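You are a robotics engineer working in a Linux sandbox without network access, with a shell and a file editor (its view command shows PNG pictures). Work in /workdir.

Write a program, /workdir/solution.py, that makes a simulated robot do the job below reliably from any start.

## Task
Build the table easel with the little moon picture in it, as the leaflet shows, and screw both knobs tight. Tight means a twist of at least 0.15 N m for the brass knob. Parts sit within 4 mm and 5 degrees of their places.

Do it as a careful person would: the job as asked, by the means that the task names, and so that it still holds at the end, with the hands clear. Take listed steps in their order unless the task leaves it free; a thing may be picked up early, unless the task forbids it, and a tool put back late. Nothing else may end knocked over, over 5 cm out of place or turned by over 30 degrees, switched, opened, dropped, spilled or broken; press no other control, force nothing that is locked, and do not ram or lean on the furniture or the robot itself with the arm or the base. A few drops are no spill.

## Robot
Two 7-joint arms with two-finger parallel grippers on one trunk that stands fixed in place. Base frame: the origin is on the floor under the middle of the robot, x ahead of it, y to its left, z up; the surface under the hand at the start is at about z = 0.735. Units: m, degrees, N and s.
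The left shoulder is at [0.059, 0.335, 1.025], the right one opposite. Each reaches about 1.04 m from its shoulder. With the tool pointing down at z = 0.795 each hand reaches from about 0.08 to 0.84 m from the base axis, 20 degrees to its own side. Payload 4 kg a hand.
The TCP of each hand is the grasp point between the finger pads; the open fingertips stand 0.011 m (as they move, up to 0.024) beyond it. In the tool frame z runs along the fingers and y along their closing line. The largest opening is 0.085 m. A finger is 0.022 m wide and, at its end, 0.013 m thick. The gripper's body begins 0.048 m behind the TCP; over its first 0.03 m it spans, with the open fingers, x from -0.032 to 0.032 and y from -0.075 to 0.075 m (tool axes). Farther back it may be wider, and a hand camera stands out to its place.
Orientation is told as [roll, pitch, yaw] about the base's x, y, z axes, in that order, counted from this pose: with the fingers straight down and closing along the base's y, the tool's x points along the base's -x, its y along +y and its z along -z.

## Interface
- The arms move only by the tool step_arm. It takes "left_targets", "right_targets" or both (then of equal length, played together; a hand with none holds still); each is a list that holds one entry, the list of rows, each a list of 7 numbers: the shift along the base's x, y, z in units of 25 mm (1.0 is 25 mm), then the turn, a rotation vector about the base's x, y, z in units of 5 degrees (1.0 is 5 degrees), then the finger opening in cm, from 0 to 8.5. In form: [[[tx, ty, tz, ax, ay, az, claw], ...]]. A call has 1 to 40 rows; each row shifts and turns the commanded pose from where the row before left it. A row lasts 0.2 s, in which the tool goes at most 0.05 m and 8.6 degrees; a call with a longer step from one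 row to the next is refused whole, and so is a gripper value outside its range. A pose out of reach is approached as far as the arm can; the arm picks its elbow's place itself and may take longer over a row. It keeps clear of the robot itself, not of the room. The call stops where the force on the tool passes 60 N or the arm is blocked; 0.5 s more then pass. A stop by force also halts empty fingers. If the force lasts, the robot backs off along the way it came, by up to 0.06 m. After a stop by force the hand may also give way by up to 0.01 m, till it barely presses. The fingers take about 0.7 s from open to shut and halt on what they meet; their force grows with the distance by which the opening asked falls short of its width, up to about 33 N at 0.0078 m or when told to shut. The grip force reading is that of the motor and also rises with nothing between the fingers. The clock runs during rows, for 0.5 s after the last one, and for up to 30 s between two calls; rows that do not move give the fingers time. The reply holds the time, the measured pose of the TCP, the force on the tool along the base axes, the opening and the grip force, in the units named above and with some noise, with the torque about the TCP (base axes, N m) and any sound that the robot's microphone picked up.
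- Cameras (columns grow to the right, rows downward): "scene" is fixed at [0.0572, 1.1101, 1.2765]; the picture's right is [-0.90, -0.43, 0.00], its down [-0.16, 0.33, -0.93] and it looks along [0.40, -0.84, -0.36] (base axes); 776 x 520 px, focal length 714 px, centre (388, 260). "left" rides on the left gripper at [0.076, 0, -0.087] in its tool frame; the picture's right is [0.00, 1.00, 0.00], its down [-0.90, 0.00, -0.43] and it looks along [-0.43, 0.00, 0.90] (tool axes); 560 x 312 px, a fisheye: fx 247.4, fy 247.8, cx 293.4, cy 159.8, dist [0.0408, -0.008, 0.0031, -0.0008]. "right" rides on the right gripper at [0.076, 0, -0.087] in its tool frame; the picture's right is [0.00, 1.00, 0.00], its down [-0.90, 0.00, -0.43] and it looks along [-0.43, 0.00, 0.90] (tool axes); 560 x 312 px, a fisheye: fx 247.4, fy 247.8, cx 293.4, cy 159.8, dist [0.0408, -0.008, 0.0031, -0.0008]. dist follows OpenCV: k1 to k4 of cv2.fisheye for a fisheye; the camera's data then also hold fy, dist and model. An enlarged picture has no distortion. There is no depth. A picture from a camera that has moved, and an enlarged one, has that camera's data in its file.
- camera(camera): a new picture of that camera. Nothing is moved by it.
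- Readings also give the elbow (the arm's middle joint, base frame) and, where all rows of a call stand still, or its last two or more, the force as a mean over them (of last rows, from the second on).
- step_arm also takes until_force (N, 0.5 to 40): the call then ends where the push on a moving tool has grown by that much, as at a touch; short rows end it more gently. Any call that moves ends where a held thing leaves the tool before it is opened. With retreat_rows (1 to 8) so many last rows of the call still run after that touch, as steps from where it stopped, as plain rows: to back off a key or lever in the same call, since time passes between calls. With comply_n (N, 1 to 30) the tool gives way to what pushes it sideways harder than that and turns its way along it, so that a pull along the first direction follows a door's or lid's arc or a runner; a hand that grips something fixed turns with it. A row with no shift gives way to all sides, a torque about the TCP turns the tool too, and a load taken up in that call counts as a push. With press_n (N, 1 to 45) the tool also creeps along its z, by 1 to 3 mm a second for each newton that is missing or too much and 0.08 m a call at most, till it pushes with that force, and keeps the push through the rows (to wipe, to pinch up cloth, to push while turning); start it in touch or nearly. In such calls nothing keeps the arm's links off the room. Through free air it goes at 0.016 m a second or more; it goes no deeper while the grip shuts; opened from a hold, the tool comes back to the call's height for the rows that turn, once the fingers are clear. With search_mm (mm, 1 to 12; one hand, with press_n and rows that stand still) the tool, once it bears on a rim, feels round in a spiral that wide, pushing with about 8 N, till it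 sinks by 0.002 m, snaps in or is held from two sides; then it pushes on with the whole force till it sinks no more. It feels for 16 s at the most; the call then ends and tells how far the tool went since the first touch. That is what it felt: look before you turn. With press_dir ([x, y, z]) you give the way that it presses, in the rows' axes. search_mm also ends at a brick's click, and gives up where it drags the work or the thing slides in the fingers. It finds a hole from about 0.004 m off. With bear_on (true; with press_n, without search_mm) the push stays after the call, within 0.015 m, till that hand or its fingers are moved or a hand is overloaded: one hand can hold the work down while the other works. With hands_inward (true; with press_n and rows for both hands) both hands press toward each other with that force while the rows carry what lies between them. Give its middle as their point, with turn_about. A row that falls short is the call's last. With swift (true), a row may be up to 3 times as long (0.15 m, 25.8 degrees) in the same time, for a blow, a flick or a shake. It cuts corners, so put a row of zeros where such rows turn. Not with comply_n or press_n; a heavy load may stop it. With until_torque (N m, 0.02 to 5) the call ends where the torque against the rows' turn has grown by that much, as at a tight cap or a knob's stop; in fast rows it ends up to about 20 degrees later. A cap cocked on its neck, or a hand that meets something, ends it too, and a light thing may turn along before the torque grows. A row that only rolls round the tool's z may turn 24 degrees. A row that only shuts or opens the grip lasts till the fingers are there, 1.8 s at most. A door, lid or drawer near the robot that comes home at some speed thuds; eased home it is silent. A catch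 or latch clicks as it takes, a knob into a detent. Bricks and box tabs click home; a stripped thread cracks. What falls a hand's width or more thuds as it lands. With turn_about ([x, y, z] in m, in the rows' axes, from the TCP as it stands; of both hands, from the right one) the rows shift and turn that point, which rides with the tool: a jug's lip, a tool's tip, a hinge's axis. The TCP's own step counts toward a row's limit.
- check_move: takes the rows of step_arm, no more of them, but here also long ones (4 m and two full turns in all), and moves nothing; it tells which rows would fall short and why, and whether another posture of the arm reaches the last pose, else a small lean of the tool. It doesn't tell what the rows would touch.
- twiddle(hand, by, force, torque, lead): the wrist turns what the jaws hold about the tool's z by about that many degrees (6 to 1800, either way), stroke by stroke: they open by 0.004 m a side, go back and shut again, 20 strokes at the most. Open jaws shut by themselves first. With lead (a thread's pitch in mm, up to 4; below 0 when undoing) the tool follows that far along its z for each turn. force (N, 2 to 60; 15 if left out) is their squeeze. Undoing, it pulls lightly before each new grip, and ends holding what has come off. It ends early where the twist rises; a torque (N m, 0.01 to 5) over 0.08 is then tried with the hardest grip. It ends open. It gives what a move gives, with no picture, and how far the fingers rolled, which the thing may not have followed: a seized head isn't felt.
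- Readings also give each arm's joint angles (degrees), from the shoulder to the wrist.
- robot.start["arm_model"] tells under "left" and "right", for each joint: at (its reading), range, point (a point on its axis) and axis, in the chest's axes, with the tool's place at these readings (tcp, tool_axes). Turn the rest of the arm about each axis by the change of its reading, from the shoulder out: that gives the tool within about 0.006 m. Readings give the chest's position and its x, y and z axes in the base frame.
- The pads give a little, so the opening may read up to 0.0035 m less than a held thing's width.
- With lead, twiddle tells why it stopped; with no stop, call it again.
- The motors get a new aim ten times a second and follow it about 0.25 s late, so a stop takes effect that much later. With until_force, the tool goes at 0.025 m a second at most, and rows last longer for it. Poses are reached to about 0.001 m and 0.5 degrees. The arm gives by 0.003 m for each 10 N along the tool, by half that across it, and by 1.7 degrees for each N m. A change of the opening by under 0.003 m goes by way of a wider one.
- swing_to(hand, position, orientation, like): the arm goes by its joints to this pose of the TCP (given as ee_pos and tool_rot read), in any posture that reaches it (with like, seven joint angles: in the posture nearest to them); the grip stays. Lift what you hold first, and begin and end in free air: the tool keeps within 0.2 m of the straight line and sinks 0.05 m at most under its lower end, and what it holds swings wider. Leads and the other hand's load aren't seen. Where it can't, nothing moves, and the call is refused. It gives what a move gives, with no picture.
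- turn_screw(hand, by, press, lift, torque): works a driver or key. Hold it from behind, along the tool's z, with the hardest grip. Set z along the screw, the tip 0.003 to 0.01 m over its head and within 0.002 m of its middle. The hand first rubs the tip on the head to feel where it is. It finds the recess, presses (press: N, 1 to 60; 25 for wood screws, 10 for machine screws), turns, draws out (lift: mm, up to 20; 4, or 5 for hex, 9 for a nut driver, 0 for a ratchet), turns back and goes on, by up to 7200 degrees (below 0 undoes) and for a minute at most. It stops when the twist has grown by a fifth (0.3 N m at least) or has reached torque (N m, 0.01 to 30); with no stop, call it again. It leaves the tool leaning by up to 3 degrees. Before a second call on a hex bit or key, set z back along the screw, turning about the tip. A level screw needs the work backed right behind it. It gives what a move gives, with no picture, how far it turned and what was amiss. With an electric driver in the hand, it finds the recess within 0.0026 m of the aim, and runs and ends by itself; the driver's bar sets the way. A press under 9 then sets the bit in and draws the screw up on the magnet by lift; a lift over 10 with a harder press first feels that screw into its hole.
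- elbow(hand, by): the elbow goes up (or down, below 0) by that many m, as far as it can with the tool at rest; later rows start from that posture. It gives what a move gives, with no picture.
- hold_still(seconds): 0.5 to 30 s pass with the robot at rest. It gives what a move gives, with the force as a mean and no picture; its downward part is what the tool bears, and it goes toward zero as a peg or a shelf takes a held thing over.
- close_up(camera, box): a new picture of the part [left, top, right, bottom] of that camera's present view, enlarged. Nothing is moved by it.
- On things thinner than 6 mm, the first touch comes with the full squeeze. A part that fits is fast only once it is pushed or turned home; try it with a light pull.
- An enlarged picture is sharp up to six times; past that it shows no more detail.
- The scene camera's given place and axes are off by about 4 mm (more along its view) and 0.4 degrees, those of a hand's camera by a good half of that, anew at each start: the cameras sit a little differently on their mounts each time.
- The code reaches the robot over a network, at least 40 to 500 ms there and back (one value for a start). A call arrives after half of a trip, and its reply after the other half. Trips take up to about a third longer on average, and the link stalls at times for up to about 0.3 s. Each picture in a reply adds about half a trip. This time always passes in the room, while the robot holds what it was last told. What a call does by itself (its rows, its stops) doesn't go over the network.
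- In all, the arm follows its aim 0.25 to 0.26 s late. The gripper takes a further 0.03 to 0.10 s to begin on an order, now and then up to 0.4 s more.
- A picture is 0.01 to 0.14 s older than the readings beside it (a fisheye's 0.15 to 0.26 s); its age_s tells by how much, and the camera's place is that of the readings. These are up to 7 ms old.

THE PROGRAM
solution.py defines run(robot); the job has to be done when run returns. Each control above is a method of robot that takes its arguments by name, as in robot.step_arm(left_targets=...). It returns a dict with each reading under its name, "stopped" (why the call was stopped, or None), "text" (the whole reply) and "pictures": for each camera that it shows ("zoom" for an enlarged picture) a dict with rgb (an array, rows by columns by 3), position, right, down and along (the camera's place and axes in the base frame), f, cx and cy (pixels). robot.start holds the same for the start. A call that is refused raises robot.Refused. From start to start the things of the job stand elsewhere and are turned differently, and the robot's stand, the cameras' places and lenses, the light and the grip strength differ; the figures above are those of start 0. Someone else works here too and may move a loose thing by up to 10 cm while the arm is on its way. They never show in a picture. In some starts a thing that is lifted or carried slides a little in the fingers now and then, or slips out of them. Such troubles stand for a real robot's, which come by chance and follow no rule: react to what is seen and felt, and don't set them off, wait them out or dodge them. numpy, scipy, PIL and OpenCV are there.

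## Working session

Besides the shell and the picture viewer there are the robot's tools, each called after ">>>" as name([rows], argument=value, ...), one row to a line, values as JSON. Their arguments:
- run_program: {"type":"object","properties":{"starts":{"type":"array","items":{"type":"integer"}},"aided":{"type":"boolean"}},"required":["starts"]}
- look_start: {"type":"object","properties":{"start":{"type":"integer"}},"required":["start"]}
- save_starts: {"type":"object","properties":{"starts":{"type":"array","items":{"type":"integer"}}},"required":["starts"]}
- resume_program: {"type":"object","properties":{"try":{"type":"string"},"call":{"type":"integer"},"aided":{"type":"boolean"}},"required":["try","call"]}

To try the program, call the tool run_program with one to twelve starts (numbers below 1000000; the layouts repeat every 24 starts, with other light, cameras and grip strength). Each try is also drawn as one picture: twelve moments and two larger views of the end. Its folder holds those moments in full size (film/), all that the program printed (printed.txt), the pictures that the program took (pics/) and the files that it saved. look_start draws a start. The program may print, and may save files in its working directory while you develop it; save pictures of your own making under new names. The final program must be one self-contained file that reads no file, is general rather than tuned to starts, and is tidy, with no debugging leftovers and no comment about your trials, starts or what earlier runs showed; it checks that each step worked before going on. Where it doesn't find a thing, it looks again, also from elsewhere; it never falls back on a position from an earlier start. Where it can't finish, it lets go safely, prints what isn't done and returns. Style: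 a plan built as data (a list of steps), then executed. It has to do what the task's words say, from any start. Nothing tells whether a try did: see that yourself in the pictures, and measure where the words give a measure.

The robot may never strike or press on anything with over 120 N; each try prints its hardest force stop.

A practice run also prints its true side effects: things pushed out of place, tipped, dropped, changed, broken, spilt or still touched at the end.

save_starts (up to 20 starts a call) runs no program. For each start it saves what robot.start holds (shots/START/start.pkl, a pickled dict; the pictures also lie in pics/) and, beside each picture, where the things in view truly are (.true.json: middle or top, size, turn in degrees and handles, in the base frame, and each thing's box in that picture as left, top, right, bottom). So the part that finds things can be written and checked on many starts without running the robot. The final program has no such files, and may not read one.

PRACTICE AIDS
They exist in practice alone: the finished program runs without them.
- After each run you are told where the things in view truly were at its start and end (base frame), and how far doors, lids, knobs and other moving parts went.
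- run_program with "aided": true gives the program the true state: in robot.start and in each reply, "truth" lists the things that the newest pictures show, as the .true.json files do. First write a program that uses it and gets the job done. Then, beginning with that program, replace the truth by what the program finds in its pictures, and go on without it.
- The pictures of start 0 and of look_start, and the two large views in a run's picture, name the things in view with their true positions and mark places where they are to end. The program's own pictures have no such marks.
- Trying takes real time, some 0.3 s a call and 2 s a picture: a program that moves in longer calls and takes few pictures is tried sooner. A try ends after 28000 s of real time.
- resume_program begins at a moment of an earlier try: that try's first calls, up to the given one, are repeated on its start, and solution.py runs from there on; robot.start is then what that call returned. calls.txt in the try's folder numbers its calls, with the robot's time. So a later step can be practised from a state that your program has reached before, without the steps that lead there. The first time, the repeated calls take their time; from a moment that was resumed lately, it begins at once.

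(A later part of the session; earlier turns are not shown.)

```bash
cd /workdir; D=$(ls -d runs/* | tail -1); cut -c1-150 $D/printed.txt | awk '{print}' | sed 's/F \[.*w 0.085.//' ; python3 dev/mont.py /tmp/m.png 6 0.5 0 $D/pics/*zoom.png
```

```text
go left [0.45 0.45 1.05] err [ 0.4  1.3 -2.9] [-0.2 -0.1 -0.1] None  J [-59.1, 25.0, -61.9, 88.4, 22.0, 79.9, 175.6] [] r
go right [ 0.5865 -0.216   0.8461] err [-0.5 -2.1  2.2] [-0.1  0.1  0.1] None  J [-3.3, 52.3, -29.9, 69.3, 21.1, 73.9, 154.
go right [ 0.4991 -0.216   0.855 ] err [-0.4  3.1 -2.2] [0.6 0.1 0. ] None  J [63.4, 34.9, 55.4, 136.5, 50.5, -20.8, 104.0]
go right [ 0.6155 -0.076   0.8461] err [-1.   0.6 -1.9] [0.1 0.1 0.4] None  J [10.7, 63.2, -36.4, 47.8, 26.8, 84.7, 143.8
go right [ 0.5095 -0.076   0.8476] err [ 1.9 -2.4  2.2] [ 0.1 -0.  -0. ] None  J [35.6, 36.9, -15.7, 125.9, 112.0, 43.2, 
go right [0.4796 0.0878 0.8673] err [-1.  -2.5  0.6] [ 0.1  0.4 -0.2] None  J [56.4, 50.5, -19.9, 89.7, 74.7, 69.6, 46.0] 
go right [0.608 0.065 0.881] err [-2.2  2.7 -2.5] [-0.  -0.4 -0.1] None  J [33.6, 78.0, -51.5, 1.1, 45.6, 109.1, 144.0] [] 
go right [0.5358 0.0334 0.8874] err [ 2.9 -0.1  1.5] [-0.4 -0.3 -0. ] None  J [-7.6, 54.7, -68.3, 98.3, 68.7, 39.7, 155.1] [
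go right [ 0.5494 -0.0961  0.8574] err [-2.3 -1.8 -0.8] [ 0.  -0.1  0.1] None  J [-27.4, 58.1, -71.3, 108.0, 70.2, 35.5, 16
go right [ 0.5086 -0.2804  0.8371] err [ 23.7 100.6  10.1] [-12.7   6.   -5.4] None  J [-46.3, 97.1, -106.3, 115.9, 91.8, 66
go right [ 0.5865 -0.216   0.8461] err [-4.2  3.   1.4] [-0.1 -0.   0. ] None  J [-17.2, 77.5, -90.0, 69.4, 70.2, 100.4, 1
go right [ 0.532  -0.2705  0.8461] err [-0.3  0.2 -1.7] [-0.3 -0.1 -0.2] None  J [-38.7, 69.5, -85.7, 96.7, 64.5, 75.6, 34.
go right [ 0.561  -0.1305  0.8461] err [2.5 0.5 0.9] [-0.4  0.1 -0.2] None  J [-18.5, 70.3, -83.0, 84.9, 65.3, 76.6, 26.3] 
go right [0.554 0.011 0.881] err [-2.1  0.2  1.5] [0.1 0.1 0.1] None  J [0.1, 68.3, -81.6, 71.9, 63.3, 79.7, 20.2] [] rt 1
go right [0.5   0.065 0.881] err [-1.1  1.  -1.7] [ 0.3 -0.  -0. ] None  J [17.4, 56.0, -60.5, 76.9, 58.8, 72.4, -82.2] [] 
go right [0.4619 0.065  0.8553] err [ 1.4 -0.8  2.1] [0.2 0.1 0.1] None  J [28.8, 47.5, -47.2, 99.4, 77.7, 60.1, -113.9] []
go right [ 0.4898 -0.076   0.8351] err [ 0.1  0.8 -1.7] [-0.  -0.3 -0.2] None  J [5.7, 44.1, -50.0, 110.2, 73.2, 48.1, -99.
go right [ 0.4608 -0.216   0.8351] err [-3.   1.  -0.1] [-0.2 -0.2 -0.1] None  J [-15.0, 35.1, -50.4, 128.0, 80.6, 35.4, -97
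go right [ 0.45 -0.35  1.05] err [ 1.  -2.6 -0.7] [0.4 0.1 0.1] None  J [-78.4, 27.7, -102.2, 109.3, 39.1, 61.7, -35.2] [] 
go left [0.6635 0.2    0.8431] err [ 0.2 -0.9  3.6] [0.1 0.1 0.2] None  J [-1.6, 66.8, -45.2, 42.9, 36.7, 90.3, 152.5] [] 
go left [0.7389 0.205  0.8176] err [-1.7 -0.4  1.9] [ 0.   0.1 -0.3] None  J [4.5, 76.2, -42.4, 19.7, 39.3, 93.9, 162.6] [] 
go left [0.5941 0.2178 0.8544] err [ 1.2  1.5 -0.2] [-0.2 -0.1  0.2] None  J [-41.2, 60.0, -71.7, 105.5, 66.8, 36.7, 173.
go left [0.5306 0.0929 0.8874] err [-2.4 -1.1 -1.9] [ 0.  -0.2 -0.1] None  J [-24.1, 47.2, -67.1, 112.9, 71.3, 30.8, 147.7]
go left [0.4711 0.297  0.8274] err [ 21.2 -68.5  21. ] [  2.5   6.3 -16.3] None  J [-32.3, 55.3, -68.4, 144.8, 135.4, 61.6,
go left [0.5603 0.297  0.8151] err [ 0.8  1.4 -0.7] [ 0.1 -0.2 -0.2] None  J [-25.9, 64.1, -63.5, 79.7, 51.5, 78.9, 139.5] 
go left [0.7198 0.211  0.9116] err [-2.9  0.2 -1.9] [-0.1  0.1  0.2] None  J [-17.5, 50.4, -54.0, 105.8, 118.6, 47.2, 72.1]
go left [0.8084 0.211  0.9494] err [-1.  -1.2  1.1] [-0.3  0.3 -0.3] None  J [0.3, 67.7, -64.3, 25.1, 63.3, 86.4, 157.3] [
go left [0.7581 0.2769 0.9202] err [ 11.5 -14.2   6.5] [2.  5.  7.8] None  J [-37.0, 81.2, -99.7, 76.3, 84.7, 61.4, 175.5
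go left [0.7921 0.2876 0.8878] err [-22.6 -25.   38.6] [-1.   1.6 32.5] None  J [-35.4, 86.5, -108.6, 76.1, 92.0, 69.0, 17
go left [0.6635 0.2    0.8431] err [ 0.6  0.1 -0.4] [0.  0.2 0. ] None  J [-6.2, 80.8, -91.6, 42.5, 78.6, 105.9, 142.0] [
go left [0.609  0.2545 0.8431] err [-0.1 -0.7 -0.3] [ 0.2  0.3 -0.1] None  J [-30.2, 75.4, -88.0, 79.0, 68.6, 83.7, 41.6] [
go left [0.554 0.119 0.881] err [-1.3 -0.1  1.7] [-0.1  0.1  0.2] None  J [-18.0, 69.5, -88.5, 84.4, 65.3, 81.4, 23.8] [] 
go left [0.5   0.065 0.881] err [ 2.5 -1.  -1.4] [0.3 0.  0.2] None  J [-2.6, 52.8, -69.0, 94.5, 62.6, 69.2, -81.8] [] rt 
go left [0.5378 0.2    0.8321] err [-1.1  2.3  2.3] [-0.4  0.3  0.1] None  J [-21.8, 51.0, -65.1, 113.4, 81.3, 52.7, -86.7] 
```

View /tmp/m.png

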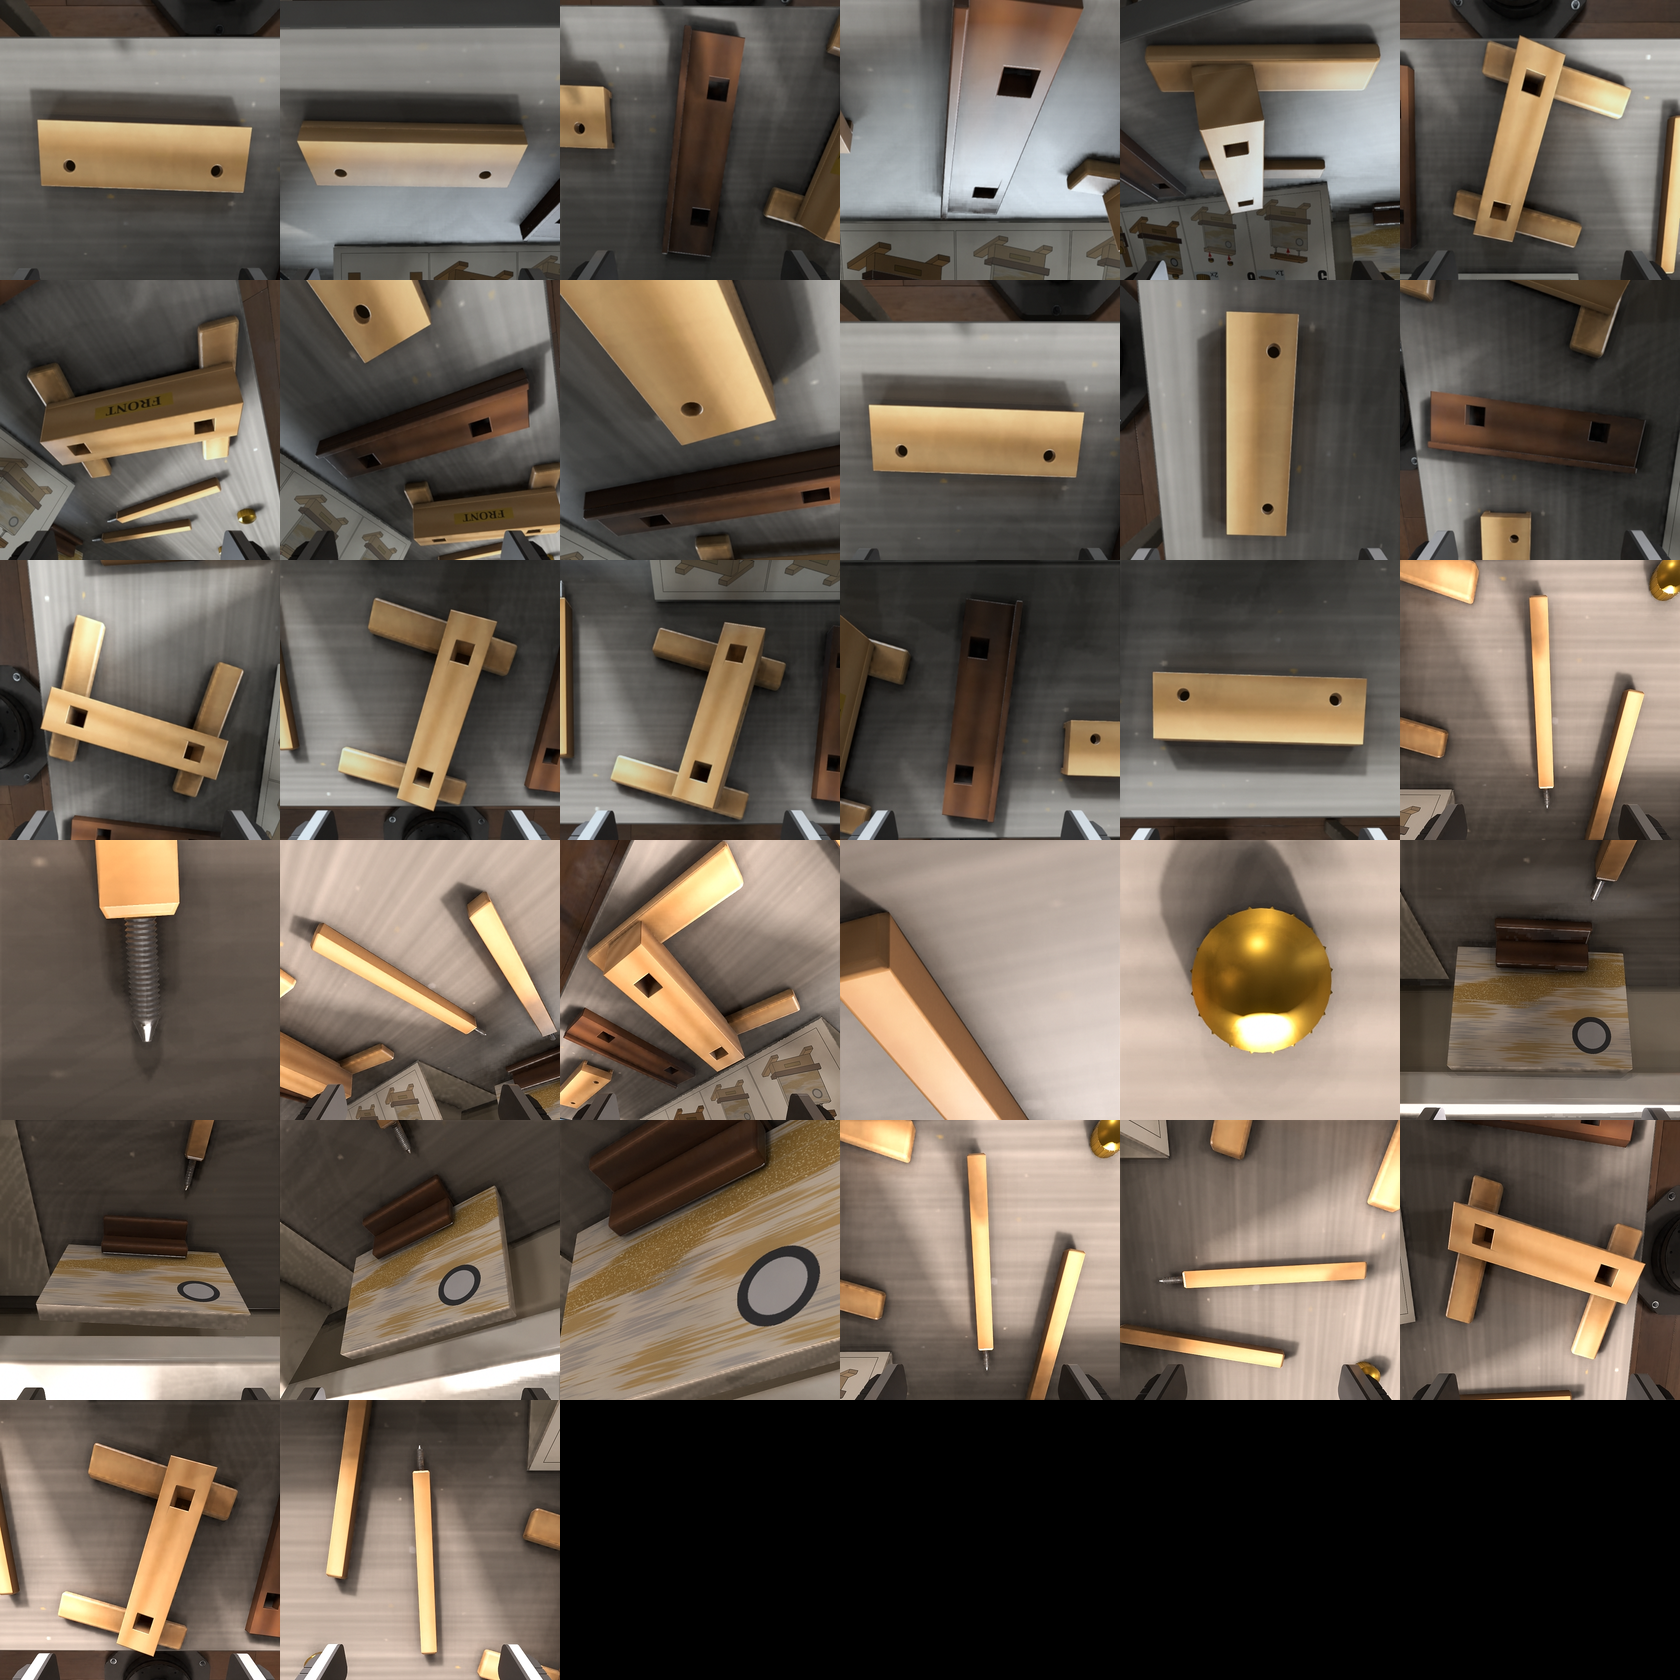

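```bash
cd /workdir; cat > dev/meas.py <<'EOF'
import numpy as np, cv2, pickle, sys
from scipy.spatial.transform import Rotation as Rot
from scipy.optimize import least_squares
from scipy.ndimage import map_coordinates
def rot(ax,deg): return Rot.from_rotvec(np.radians(deg)*np.array(ax,float)).as_matrix()
def T(p=(0,0,0),R=np.eye(3)):
    M=np.eye(4);M[:3,:3]=R;M[:3,3]=p;return M
class V:
    def __init__(s,z):
        s.z=z; s.c0=np.array(z['position']); R=np.array([z['right'],z['down'],z['along']]).T
        u,_,vt=np.linalg.svd(R); s.R0=u@vt; s.f,s.cx,s.cy=z['f'],z['cx'],z['cy']; s.hand=z['hand']
        s.img=cv2.GaussianBlur(z['rgb'].astype(np.float32),(0,0),0.7)
    def pose(s,cal): return s.c0+s.R0@cal[:3]*1e-3, s.R0@Rot.from_rotvec(np.radians(cal[3:6])).as_matrix()
    def proj(s,P,cal):
        c,R=s.pose(cal); Q=(P-c)@R; f=s.f*(1+(cal[6]*0.01 if len(cal)>6 else 0))
        return np.stack([f*Q[:,0]/Q[:,2]+s.cx-0.5,f*Q[:,1]/Q[:,2]+s.cy-0.5],1)
class M:
    def __init__(s): s.P=[];s.D=[];s.N=[];s.boxes=[]
    def seg(s,a,b,n1,n2,F,n=14):
        t=(np.arange(n)[:,None]+1)/(n+1); a=np.array(a,float);b=np.array(b,float)
        s.P.append((a+(b-a)*t)@F[:3,:3].T+F[:3,3]); d=(b-a)/np.linalg.norm(b-a)
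        s.D.append(np.tile(F[:3,:3]@d,(n,1))); s.N.append(np.tile(np.array([F[:3,:3]@n1,F[:3,:3]@n2]),(n,1,1)))
    def box(s,lo,hi,F=np.eye(4),skip=()):
        lo=np.array(lo,float);hi=np.array(hi,float); s.boxes.append((lo,hi,F)); E=np.eye(3)
        for k in range(3):
            i,j=[(1,2),(0,2),(0,1)][k]
            for si in(-1,1):
                for sj in(-1,1):
                    nm='xyz'[i]+'-+'[si>0]+'xyz'[j]+'-+'[sj>0]
                    if any(q in nm for q in skip): continue
                    a=lo.copy();a[i]=hi[i] if si>0 else lo[i];a[j]=hi[j] if sj>0 else lo[j];b=a.copy();b[k]=hi[k]
                    s.seg(a,b,si*E[i],sj*E[j],F)
    def sq(s,c,w,F,wy=None):
        wy=wy or w
        q=[(-1,-1),(1,-1),(1,1),(-1,1)]
        for k in range(4):
            a=np.array(c)+[q[k][0]*w/2,q[k][1]*wy/2,0];b=np.array(c)+[q[(k+1)%4][0]*w/2,q[(k+1)%4][1]*wy/2,0]
            s.seg(a,b,[0,0,1],[0,0,1],F,8)
    def circ(s,c,r,F,ax=((1,0,0),(0,1,0))):
        e1,e2=np.array(ax,float); n=np.cross(e1,e2)
        for t in np.arange(24)*np.pi/12:
            p=np.array(c)+r*(np.cos(t)*e1+np.sin(t)*e2); d=-np.sin(t)*e1+np.cos(t)*e2
            s.seg(p-d*1e-2,p+d*1e-2,n,n,F,1)
    def done(s):
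        s.P=np.concatenate(s.P);s.D=np.concatenate(s.D);s.N=np.concatenate(s.N);return s
def visible(m,W,c):
    cl=(np.linalg.inv(W)@[*c,1])[:3]*1e3
    v=cl-m.P; v/=np.linalg.norm(v,axis=1)[:,None]
    ok=np.einsum('nkj,nj->nk',m.N,v).max(1)>0.2
    for lo,hi,F in m.boxes:
        o=(m.P-F[:3,3])@F[:3,:3]; d=v@F[:3,:3]+1e-12
        t1=(lo+.3-o)/d;t2=(hi-.3-o)/d
        a=np.minimum(t1,t2).max(1);b=np.maximum(t1,t2).min(1)
        ok&=~((a<b)&(b>0))
    return ok
def world(W,P): return P*1e-3@W[:3,:3].T+W[:3,3]
def search(v,cal,m,W,w):
    idx=np.nonzero(visible(m,W,v.pose(cal)[0]))[0]
    u=v.proj(world(W,m.P[idx]),cal); t=v.proj(world(W,m.P[idx]+m.D[idx]),cal)-u
    t/=np.linalg.norm(t,axis=1)[:,None]; n=np.stack([-t[:,1],t[:,0]],1)
    H=v.img.shape[0]; ins=((u>6)&(u<H-7)).all(1); idx,u,t,n=idx[ins],u[ins],t[ins],n[ins]
    if not len(idx): return idx,u,n,np.zeros(0)
    s=np.arange(-w-2,w+2.01,0.5); prof=0
    for k in(-1.5,0,1.5):
        X=(u[:,None]+n[:,None]*s[None,:,None]+t[:,None]*k).astype(np.float32)
        prof=prof+cv2.remap(v.img,X[...,0],X[...,1],cv2.INTER_LINEAR,borderMode=cv2.BORDER_REPLICATE)/3
    g=np.linalg.norm(prof[:,2:]-prof[:,:-2],axis=2); s=s[1:-1]
    pk=np.zeros_like(g,bool);pk[:,1:-1]=(g[:,1:-1]>=g[:,:-2])&(g[:,1:-1]>g[:,2:])
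    sc=np.where(pk,np.sqrt(g)*np.exp(-.5*(s/w*1.3)**2),0); j=np.clip(sc.argmax(1),1,len(s)-2); r=np.arange(len(j))
    a,b,c=g[r,j-1],g[r,j],g[r,j+1]; off=s[j]+0.25*(a-c)/(a-2*b+c-1e-6)
    ok=(sc[r,j]>0)&(b>4)
    return idx[ok],(u+n*off[:,None])[ok],n[ok],np.minimum(b[ok]/15,1)
def solve(jobs,par,free,ws=(14,10,7,5,3,2,2)):
    # jobs: (view, modelfn, posefn); par: dict
    def cal(p,h): return np.array([p[h+k] for k in('x','y','z','a','b','c','f')])
    for w in ws:
        obs=[search(v,cal(par,v.hand),mf(par),pf(par),w) for v,mf,pf in jobs]
        x0=np.array([par[k] for k in free])
        def res(x):
            p=dict(par,**dict(zip(free,x))); ms={}; out=[]
            for (v,mf,pf),(idx,e,n,wt) in zip(jobs,obs):
                if mf not in ms: ms[mf]=mf(p)
                out.append(((v.proj(world(pf(p),ms[mf].P[idx]),cal(p,v.hand))-e)*n).sum(1)*wt)
            return np.concatenate(out+[(x-x0)*0.05])
        r=least_squares(res,x0,loss='cauchy',f_scale=max(w/5,0.4),max_nfev=8,diff_step=None)
        par.update(dict(zip(free,r.x)))
    print('median res',np.median(np.abs(r.fun)),len(r.fun))
    sd=np.sqrt(np.diag(np.linalg.inv(r.jac.T@r.jac)))*0.5
    print(' '.join('%s=%.2f(%.2f)'%(k,par[k],s) for k,s in zip(free,sd)))
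    return cal
def draw(jobs,par,cal,out,cols=3,sc=1.0):
    ims=[]
    for v,mf,pf in jobs:
        m=mf(par);W=pf(par);c=cal(par,v.hand);ok=visible(m,W,v.pose(c)[0])
        im=cv2.resize(np.ascontiguousarray((255*(v.z['rgb']/255.)**.7).astype(np.uint8)[...,::-1]),None,fx=sc,fy=sc)
        for u in (v.proj(world(W,m.P[ok]),c)+.5)*sc-.5:
            if np.abs(u).max()<3000: cv2.circle(im,(int(u[0]*16),int(u[1]*16)),16,(255,0,0),-1,cv2.LINE_AA,4)
        ims.append(im)
    while len(ims)%cols: ims.append(ims[0]*0)
    cv2.imwrite(out,np.vstack([np.hstack(ims[i:i+cols]) for i in range(0,len(ims),cols)]))
def flat(n): return lambda p: T([p[n+'X']*1e-3,p[n+'Y']*1e-3,0.735+p.get(n+'Z',0)*1e-3],rot([0,0,1],p[n+'W']))
def base(p):
    m=M()
    for s in(-1,1): m.box([s*p['fx']-p['fw']/2,p['fy0'],0],[s*p['fx']+p['fw']/2,p['fy1'],p['fh']],skip=('z-',))
    F=T([0,0,p['bz']],rot([1,0,0],-p['lean']))
    m.box([-p['bl']/2,p['by0'],-p['bh']],[p['bl']/2,p['by1'],0],F)
    for s in(-1,1): m.sq([s*p['sx'],0,0],p['sw'],F,p['swy'])
    return m.done()
def ledge(p):
    m=M()
    m.box([-p['ll']/2,p['ly0'],0],[p['ll']/2,p['ly1'],p['lh']],skip=('y-z+',))
    m.box([-p['ll']/2,p['ly0'],p['lh']],[p['ll']/2,p['ly2'],p['lh2']],skip=('z-',))
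    for s in(-1,1): m.sq([s*p['lx'],0,p['lh']],p['lw'],np.eye(4),p['lwy'])
    return m.done()
def bar(p):
    m=M()
    m.box([-p['tl']/2,p['ty0'],0],[p['tl']/2,p['ty1'],p['th']],skip=('x-z-','x+z-'))
    for s in(-1,1): m.circ([s*p['tx'],0,p['th']],p['tr'],np.eye(4))
    return m.done()
def mast(p):
    m=M(); m.box([0,-p['mw']/2,0],[p['ml'],p['mw']/2,p['mh']]); return m.done()
if __name__=='__main__':
    L=[V(z) for z in pickle.load(open('runs/006_start0/log.pkl','rb'))]
    p={h+k:0. for h in('left','right') for k in'xyzabcf'}
    p.update(bX=549,bY=49,bW=-17,fx=68,fw=22,fy0=-45,fy1=85,fh=10,bz=49,lean=10,bl=140,by0=-15,by1=15,bh=40,sx=50,sw=15,swy=15)
    p.update(lX=562,lY=-68,lW=-7,ll=170,ly0=-29,ly1=14,lh=12,ly2=-25,lh2=18,lx=50,lw=16,lwy=16)
    p.update(tX=541,tY=-216,tW=-92,tl=140,ty0=-30,ty1=13,th=18,tx=50,tr=3.5)
    p.update(mX=519,mY=195,mW=3,mw=14,mh=14,ml=160)
    F={'base':(base,flat('b')),'ledge':(ledge,flat('l')),'bar':(bar,flat('t')),'mast':(mast,flat('m'))}
    jobs=[(v,*F[v.z['tag']]) for v in L if v.z['tag'] in F]
    cal=lambda p,h: np.array([p[h+k] for k in 'xyzabcf'])
    draw([jobs[i] for i in(0,2,4,5,12,17)],p,cal,'/tmp/m.png',3,0.9)
    pickle.dump(p,open('/tmp/p0.pkl','wb'))
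EOF
python3 dev/meas.py
```

```text
(no output)
```

View /tmp/m.png

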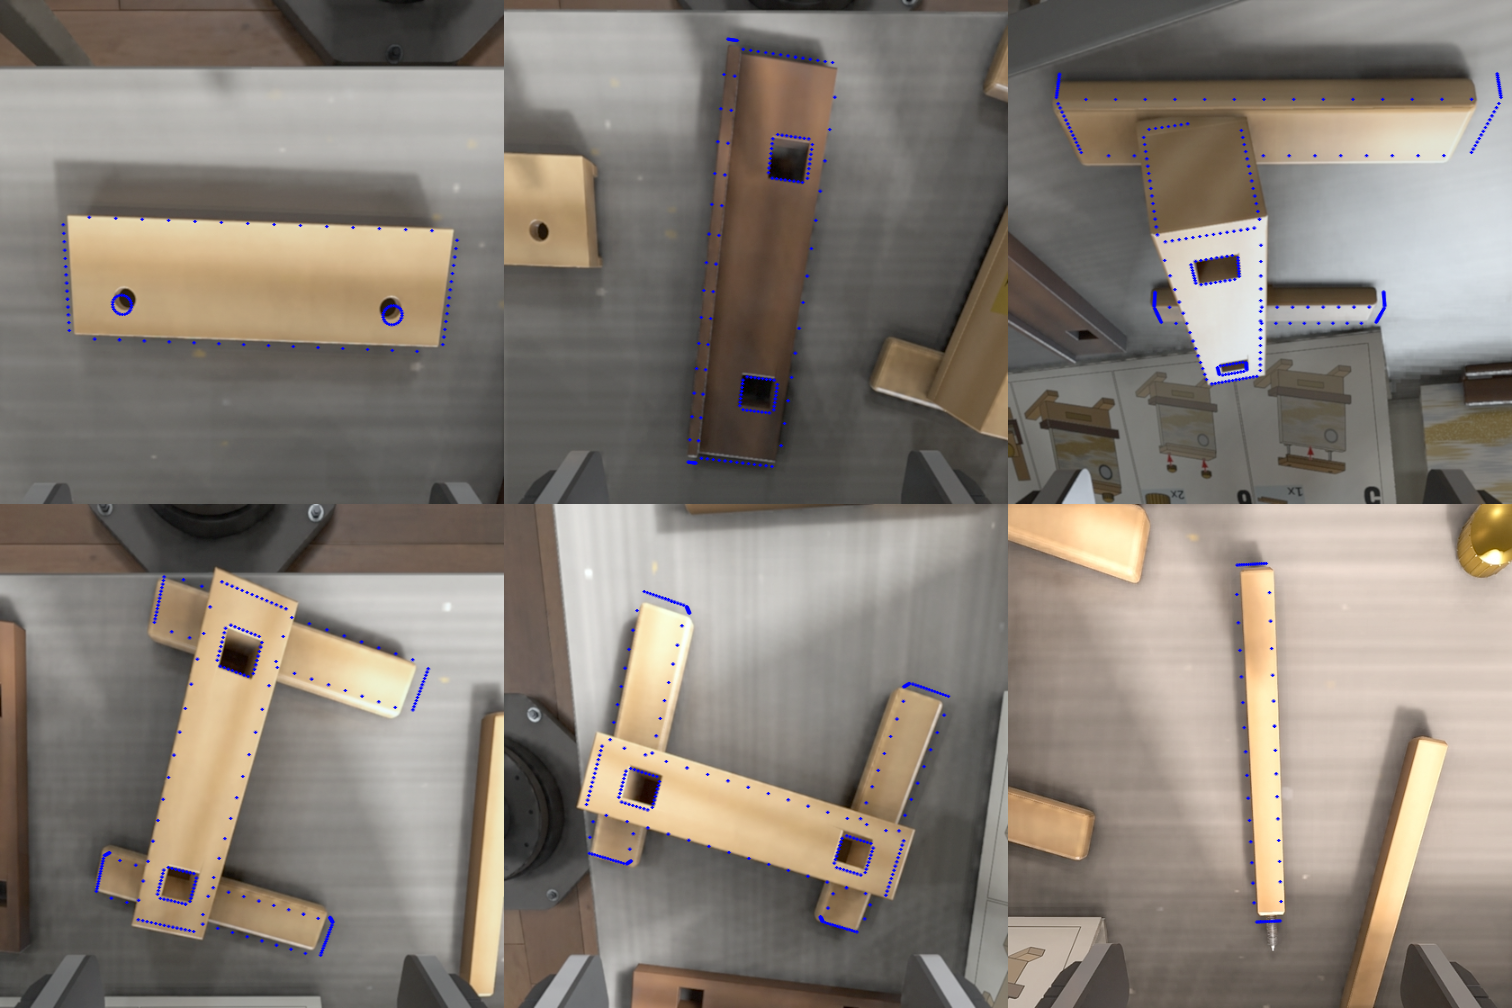

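```bash
cd /workdir; cat > dev/meas2.py <<'EOF'
import sys; sys.path.insert(0,'dev')
from meas import *
L=[V(z) for z in pickle.load(open('runs/006_start0/log.pkl','rb'))]
p=pickle.load(open('/tmp/p0.pkl','rb')); p.update(bl=146,by0=-16,by1=16,fw=26,fx=66,fy1=82,fy0=-46,ml=158,mX=521)
F={'base':(base,flat('b')),'ledge':(ledge,flat('l')),'bar':(bar,flat('t')),'mast':(mast,flat('m'))}
jobs=[(v,*F[v.z['tag']]) for v in L if v.z['tag'] in F]
cam=[h+k for h in('left','right') for k in'xyzabc']; pos=[n+k for n in 'bltm' for k in 'XYW']
cal=solve(jobs,p,cam+pos,ws=(14,10,7))
free=[k for k in p if k not in('leftf','rightf')]
cal=solve(jobs,p,free,ws=(10,7,5,4,3,2,2))
pickle.dump(p,open('/workdir/dev/p1.pkl','wb'))
draw([jobs[i] for i in(1,3,4,6,8,20)],p,cal,'/tmp/m.png',3,0.9)
cal=solve(jobs,p,free+['leftf','rightf'],ws=(2,2))
EOF
time python3 dev/meas2.py
```

```text
median res 1.1367817815956505 4146
leftx=0.46(0.13) lefty=1.94(0.13) leftz=-2.05(0.07) lefta=0.44(0.04) leftb=-0.82(0.03) leftc=0.61(0.04) rightx=0.78(0.08) righty=1.96(0.06) rightz=-4.37(0.03) righta=-0.03(0.02) rightb=-0.31(0.03) rightc=0.76(0.03) bX=549.24(0.02) bY=48.57(0.01) bW=-17.41(0.04) lX=562.81(0.02) lY=-67.98(0.02) lW=-8.11(0.04) tX=540.39(0.02) tY=-215.61(0.01) tW=-92.63(0.04) mX=518.35(0.03) mY=196.48(0.08) mW=1.97(0.05)
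median res 0.3314279253707414 4133
leftx=-0.45(0.15) lefty=-0.69(0.18) leftz=-0.24(0.17) lefta=-0.14(0.05) leftb=-0.39(0.04) leftc=-0.26(0.04) rightx=0.43(0.08) righty=1.14(0.08) rightz=-3.65(0.16) righta=-0.18(0.02) rightb=-0.02(0.02) rightc=0.04(0.03) bX=549.82(0.02) bY=49.66(0.03) bW=-16.66(0.03) fx=65.86(0.06) fw=24.43(0.05) fy0=-48.15(0.05) fy1=80.00(0.07) fh=10.38(0.05) bz=49.10(0.04) lean=10.25(0.10) bl=149.42(0.12) by0=-17.05(0.05) by1=16.99(0.05) bh=40.10(0.10) sx=49.97(0.04) sw=14.56(0.04) swy=14.37(0.06) lX=562.74(0.02) lY=-68.18(0.03) lW=-7.32(0.04) ll=169.55(0.15) ly0=-28.59(0.07) ly1=13.99(0.06) lh=11.67(0.04) ly2=-23.73(0.06) lh2=16.99(0.09) lx=49.97(0.05) lw=15.24(0.06) lwy=14.96(0.05) tX=539.66(0.03) tY=-215.45(0.02) tW=-91.83(0.03) tl=139.69(0.14) ty0=-28.95(0.05) ty1=13.90(0.04) th=17.46(0.05) tx=50.03(0.05) tr=3.99(0.02) mX=520.93(0.09) mY=195.05(0.08) mW=2.94(0.06) mw=13.92(0.06) mh=13.81(0.10) ml=154.27(0.16)
median res 0.32390677580934324 4123
leftx=-0.45(0.15) lefty=-0.73(0.21) leftz=-0.13(0.34) lefta=-0.15(0.05) leftb=-0.37(0.04) leftc=-0.30(0.04) rightx=0.36(0.08) righty=1.31(0.09) rightz=-4.33(0.24) righta=-0.13(0.02) rightb=-0.01(0.03) rightc=0.04(0.03) bX=549.82(0.02) bY=49.67(0.03) bW=-16.64(0.03) fx=65.86(0.06) fw=24.46(0.06) fy0=-48.14(0.05) fy1=80.03(0.07) fh=10.31(0.05) bz=49.10(0.04) lean=10.25(0.11) bl=149.44(0.12) by0=-17.05(0.05) by1=16.98(0.05) bh=40.11(0.11) sx=49.97(0.04) sw=14.57(0.04) swy=14.38(0.06) lX=562.73(0.02) lY=-68.18(0.03) lW=-7.33(0.04) ll=169.59(0.15) ly0=-28.44(0.08) ly1=14.00(0.06) lh=11.61(0.05) ly2=-23.72(0.06) lh2=17.00(0.08) lx=49.98(0.05) lw=15.24(0.06) lwy=15.00(0.05) tX=539.66(0.03) tY=-215.44(0.02) tW=-91.83(0.03) tl=139.67(0.14) ty0=-28.95(0.05) ty1=13.90(0.04) th=17.48(0.05) tx=50.01(0.05) tr=3.99(0.02) mX=520.91(0.09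) mY=194.99(0.08) mW=3.00(0.06) mw=13.94(0.06) mh=13.82(0.10) ml=154.32(0.16) leftf=-0.12(0.17) rightf=0.40(0.11)
real	1m9.587s
user	1m18.103s
sys	0m0.400s
```

View /tmp/m.png

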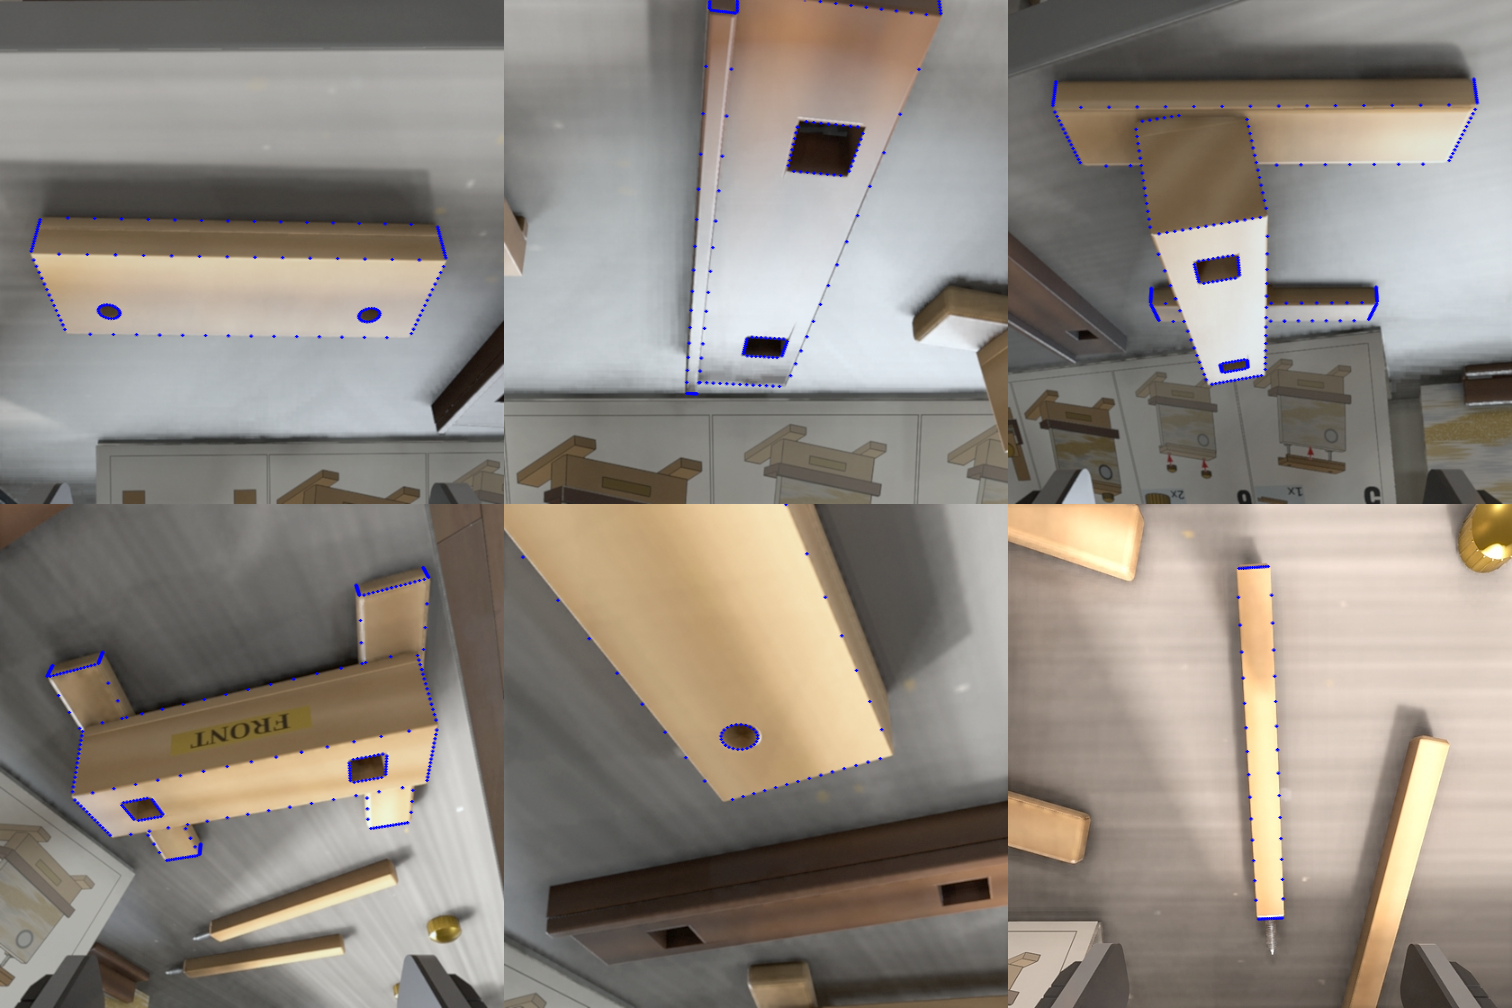

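```bash
cd /workdir; cat > dev/iktest.py <<'EOF'
import numpy as np, pickle, re
from scipy.spatial.transform import Rotation as Rot
S=pickle.load(open('shots/0/start.pkl','rb'))
def fk(h,q):
    m=S['arm_model'][h]; R=np.eye(3); t=np.zeros(3); A=[];P=[]
    for i in range(7):
        a=np.array(m['axis'][i]);a=a/np.linalg.norm(a);p=np.array(m['point'][i])
        A.append(R@a);P.append(R@p+t)
        Ri=Rot.from_rotvec(a*np.radians(q[i]-m['at'][i])).as_matrix()
        t=t+R@(p-Ri@p); R=R@Ri
    c=np.array([0,0,1.025]); tcp=R@m['tcp']+t
    A=np.array(A);P=np.array(P)
    J=np.vstack([np.cross(A,tcp-P).T,A.T])
    return tcp+c,R@np.array(m['tool_axes']).T,J,P+c
log={'left':[S['left_joint angles']],'right':[S['right_joint angles']]}
for l in open('runs/006_start0/printed.txt'):
    m=re.match(r'go (\w+) .* J (\[.*?\])',l)
    if m: log[m[1]].append(eval(m[2]))
for h in log:
    for qa,qb in zip(log[h],log[h][1:]):
        pa,Ra,_,_=fk(h,qa);pb,Rb,_,P=fk(h,qb); q=np.array(qa,float); rv=Rot.from_matrix(Rb@Ra.T).as_rotvec()
        for t in list(np.linspace(0,1,30))+[1,1]:
            p,R,J,_=fk(h,q); Rt=Rot.from_rotvec(rv*t).as_matrix()@Ra
            e=np.r_[pa+(pb-pa)*t-p,Rot.from_matrix(Rt@R.T).as_rotvec()]
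            q+=np.degrees(J.T@np.linalg.solve(J@J.T+1e-4*np.eye(6),e))
        print(h[0],np.round(qb),np.round(q-qb),np.round(P[3],2))
print(fk('left',S['left_joint angles'])[3])
EOF
python3 dev/iktest.py
```

```text
l [-59.  25. -62.  88.  22.  80. 176.] [ 31. -10.  49.   1. -19.  -4.  19.] [0.14 0.48 1.41]
l [ -2.  67. -45.  43.  37.  90. 152.] [ 0. -0.  1.  0. -1. -0.  0.] [0.44 0.35 1.19]
l [  4.  76. -42.  20.  39.  94. 163.] [-0.  0. -1. -0.  1.  0. -0.] [0.47 0.31 1.13]
l [-41.  60. -72. 106.  67.  37. 174.] [  3.  -7.   9.   0. -12.  -8.   9.] [0.33 0.58 1.24]
l [-24.  47. -67. 113.  71.  31. 148.] [-0.  0. -0. -0.  0.  0. -0.] [0.33 0.46 1.32]
l [-32.  55. -68. 145. 135.  62.  63.] [ 1. -2.  2.  0.  1. -2. -2.] [0.34 0.52 1.27]
l [-26.  64. -64.  80.  52.  79. 140.] [ 0. -1.  1.  0. -1. -1.  1.] [0.39 0.5  1.21]
l [-18.  50. -54. 106. 119.  47.  72.] [ 0. -0.  1.  0. -0. -0. -0.] [0.36 0.43 1.3 ]
l [  0.  68. -64.  25.  63.  86. 157.] [ 0. -0.  2.  0. -2. -0.  0.] [0.45 0.34 1.19]
l [ -37.   81. -100.   76.   85.   61.  176.] [ -1. -11.  18.  -0. -18. -14.   5.] [0.38 0.59 1.1 ]
l [ -35.   86. -109.   76.   92.   69.  176.] [-2. -5.  9. -0. -8. -7.  1.] [0.39 0.58 1.06]
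l [ -6.  81. -92.  42.  79. 106. 142.] [ 0.  0. -1.  0.  1.  0. -0.] [0.47 0.39 1.1 ]
l [-30.  75. -88.  79.  69.  84.  42.] [ 0.  2. -4.  0.  3.  3. -1.] [0.4  0.54 1.14]
l [-18.  70. -88.  84.  65.  81.  24.] [ 0.  0. -0.  0.  0.  0. -0.] [0.43 0.46 1.18]
l [ -3.  53. -69.  94.  63.  69. -82.] [ 0. -0.  0.  0. -0. -0.  0.] [0.39 0.35 1.28]
l [-22.  51. -65. 113.  81.  53. -87.] [ 0. -0.  0.  0. -0. -0.  0.] [0.36 0.46 1.29]
r [ -3.  52. -30.  69.  21.  74. 154.] [ 0. -0.  0.  0. -0. -0.  0.] [ 0.39 -0.36  1.28]
r [ 63.  35.  55. 136.  50. -21. 104.] [-2. -1. -3. -0. -4.  2.  4.] [ 0.18 -0.11  1.37]
r [ 11.  63. -36.  48.  27.  85. 144.] [ 0. -0.  1.  0. -1. -0.  0.] [ 0.43 -0.27  1.22]
r [ 36.  37. -16. 126. 112.  43.  29.] [13. -1. 17.  0.  3. -9. -7.] [ 0.27 -0.19  1.36]
r [ 56.  50. -20.  90.  75.  70.  46.] [ 1. -0.  2.  0. -1. -1.  0.] [ 0.24 -0.06  1.29]
r [ 34.  78. -52.   1.  46. 109. 144.] [-1. -1.  6.  2. -7. -1. -1.] [ 0.41 -0.11  1.12]
r [ -8.  55. -68.  98.  69.  40. 155.] [ 0. -1.  2.  0. -2. -1.  1.] [ 0.4  -0.38  1.27]
r [-27.  58. -71. 108.  70.  36. 166.] [ 0. -0.  0.  0. -0. -0.  0.] [ 0.37 -0.5   1.25]
r [ -46.   97. -106.  116.   92.   67.  176.] [ -2. -28.  29.  -0. -20. -38.   9.] [ 0.34 -0.64  0.98]
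r [-17.  78. -90.  69.  70. 100. 126.] [ 0.  0. -0.  0.  0.  0. -0.] [ 0.45 -0.46  1.12]
r [-39.  70. -86.  97.  64.  76.  35.] [ 0. -0.  0.  0. -0. -0.  0.] [ 0.36 -0.58  1.18]
r [-18.  70. -83.  85.  65.  77.  26.] [ 0. -1.  1.  0. -1. -1.  0.] [ 0.43 -0.47  1.17]
r [  0.  68. -82.  72.  63.  80.  20.] [-0.  0. -0. -0.  0.  0. -0.] [ 0.45 -0.34  1.19]
r [ 17.  56. -60.  77.  59.  72. -82.] [-0.  0. -0. -0.  0.  0. -0.] [ 0.39 -0.23  1.26]
r [  29.   48.  -47.   99.   78.   60. -114.] [-2.  1. -3. -0.  2.  2. -1.] [ 0.33 -0.19  1.31]
r [  6.  44. -50. 110.  73.  48. -99.] [-0.  0. -1. -0.  1.  1. -0.] [ 0.35 -0.31  1.33]
r [-15.  35. -50. 128.  81.  35. -97.] [ 0. -0.  0.  0. -0. -0.  0.] [ 0.29 -0.4   1.37]
r [ -78.   28. -102.  109.   39.   62.  -35.] [-1. -1.  1. -0. -1. -1.  1.] [ 0.09 -0.52  1.4 ]
[[0.06       0.33       0.8966    ]
 [0.05930093 0.33530012 1.025     ]
 [0.11530332 0.34899035 1.2274    ]
 [0.17080144 0.35018116 1.43050057]
 [0.36847501 0.29737645 1.39010796]
 [0.4695631  0.27352289 1.36931144]
 [0.46937975 0.27342715 1.20191151]]
```

```bash
cd /workdir; cat > dev/e4.py <<'EOF'
def run(robot):
    x = X(robot)
    def look(h,t,d,R,half,tag,via=None):
        a=np.radians(25.5-14)
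        ray=R@np.array([-np.sin(a),0,np.cos(a)]); off=R@np.array([0.076,0,-0.087])
        x.go(h,np.array(t)-ray*d-off,R,v=0.045,w=8.5)
        x.last=robot.hold_still(seconds=0.5)
        snap(h,half/d,tag)
    def snap(h,t,tag):
        w=np.arctan(t)*247.4
        z=x.zoom(h,[293.4-w,max(0,99-w),293.4+w,min(198,99+w)],tag)
        z['other']=x.pose('left'); z['w']=x.last['left_gripper_width']
    x.go('left',[0.5,0.25,1.0],rpy(0,0,0))
    x.go('right',[0.45,-0.2,1.05],rpy(0,0,-90))
    look('right',[0.5,0.25,1.08],0.40,rpy(0,0,-90)@np.eye(3) if 0 else Rot.from_euler('x',90+11.5,degrees=True).as_matrix()@rpy(0,0,-90),0.17,'side')
    x.go('left',[0.5,0.25,1.0],rpy(0,0,90))
    for c in (8.5,4.3,1.4):
        x.go('left',[0.5,0.25,1.0],rpy(0,0,90),claw=c); x.last=robot.hold_still(seconds=1.0)
        snap('right',0.17/0.4,'front')
        x.zoom('left',[140,100,440,312],'own')
    x.go('right',[0.45,-0.25,1.05],rpy(0,0,-90))
    x.go('left',[0.6,0.3,1.05],rpy(0,0,90),claw=8.5)
    x.go('left',[0.6,0.3,1.05],rpy(0,0,180))
    P=[0.824,0.211,0.78]
    look('left',P,0.3,rpy(0,-55,180+0) if 0 else Rot.from_euler('y',-55,degrees=True).as_matrix()@rpy(0,0,180),0.16,'pic')
    look('left',P,0.25,Rot.from_euler('yz',[-65,-55],degrees=True).as_matrix()@rpy(0,0,180),0.12,'pic')
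    look('left',[0.824,0.23,0.76],0.22,Rot.from_euler('yz',[-55,-70],degrees=True).as_matrix()@rpy(0,0,180),0.06,'pic')
    look('left',[0.505,0.297,0.744],0.2,Rot.from_euler('yz',[-45,-90],degrees=True).as_matrix()@rpy(0,0,180),0.025,'knob')
    x.go('left',[0.6,0.3,1.05],rpy(0,0,180))
    x.zoom('scene',[0,0,776,520],'scene')
    x.save()
EOF
cat dev/xlib.py dev/e4.py > solution.py
```

```text
(no output)
```

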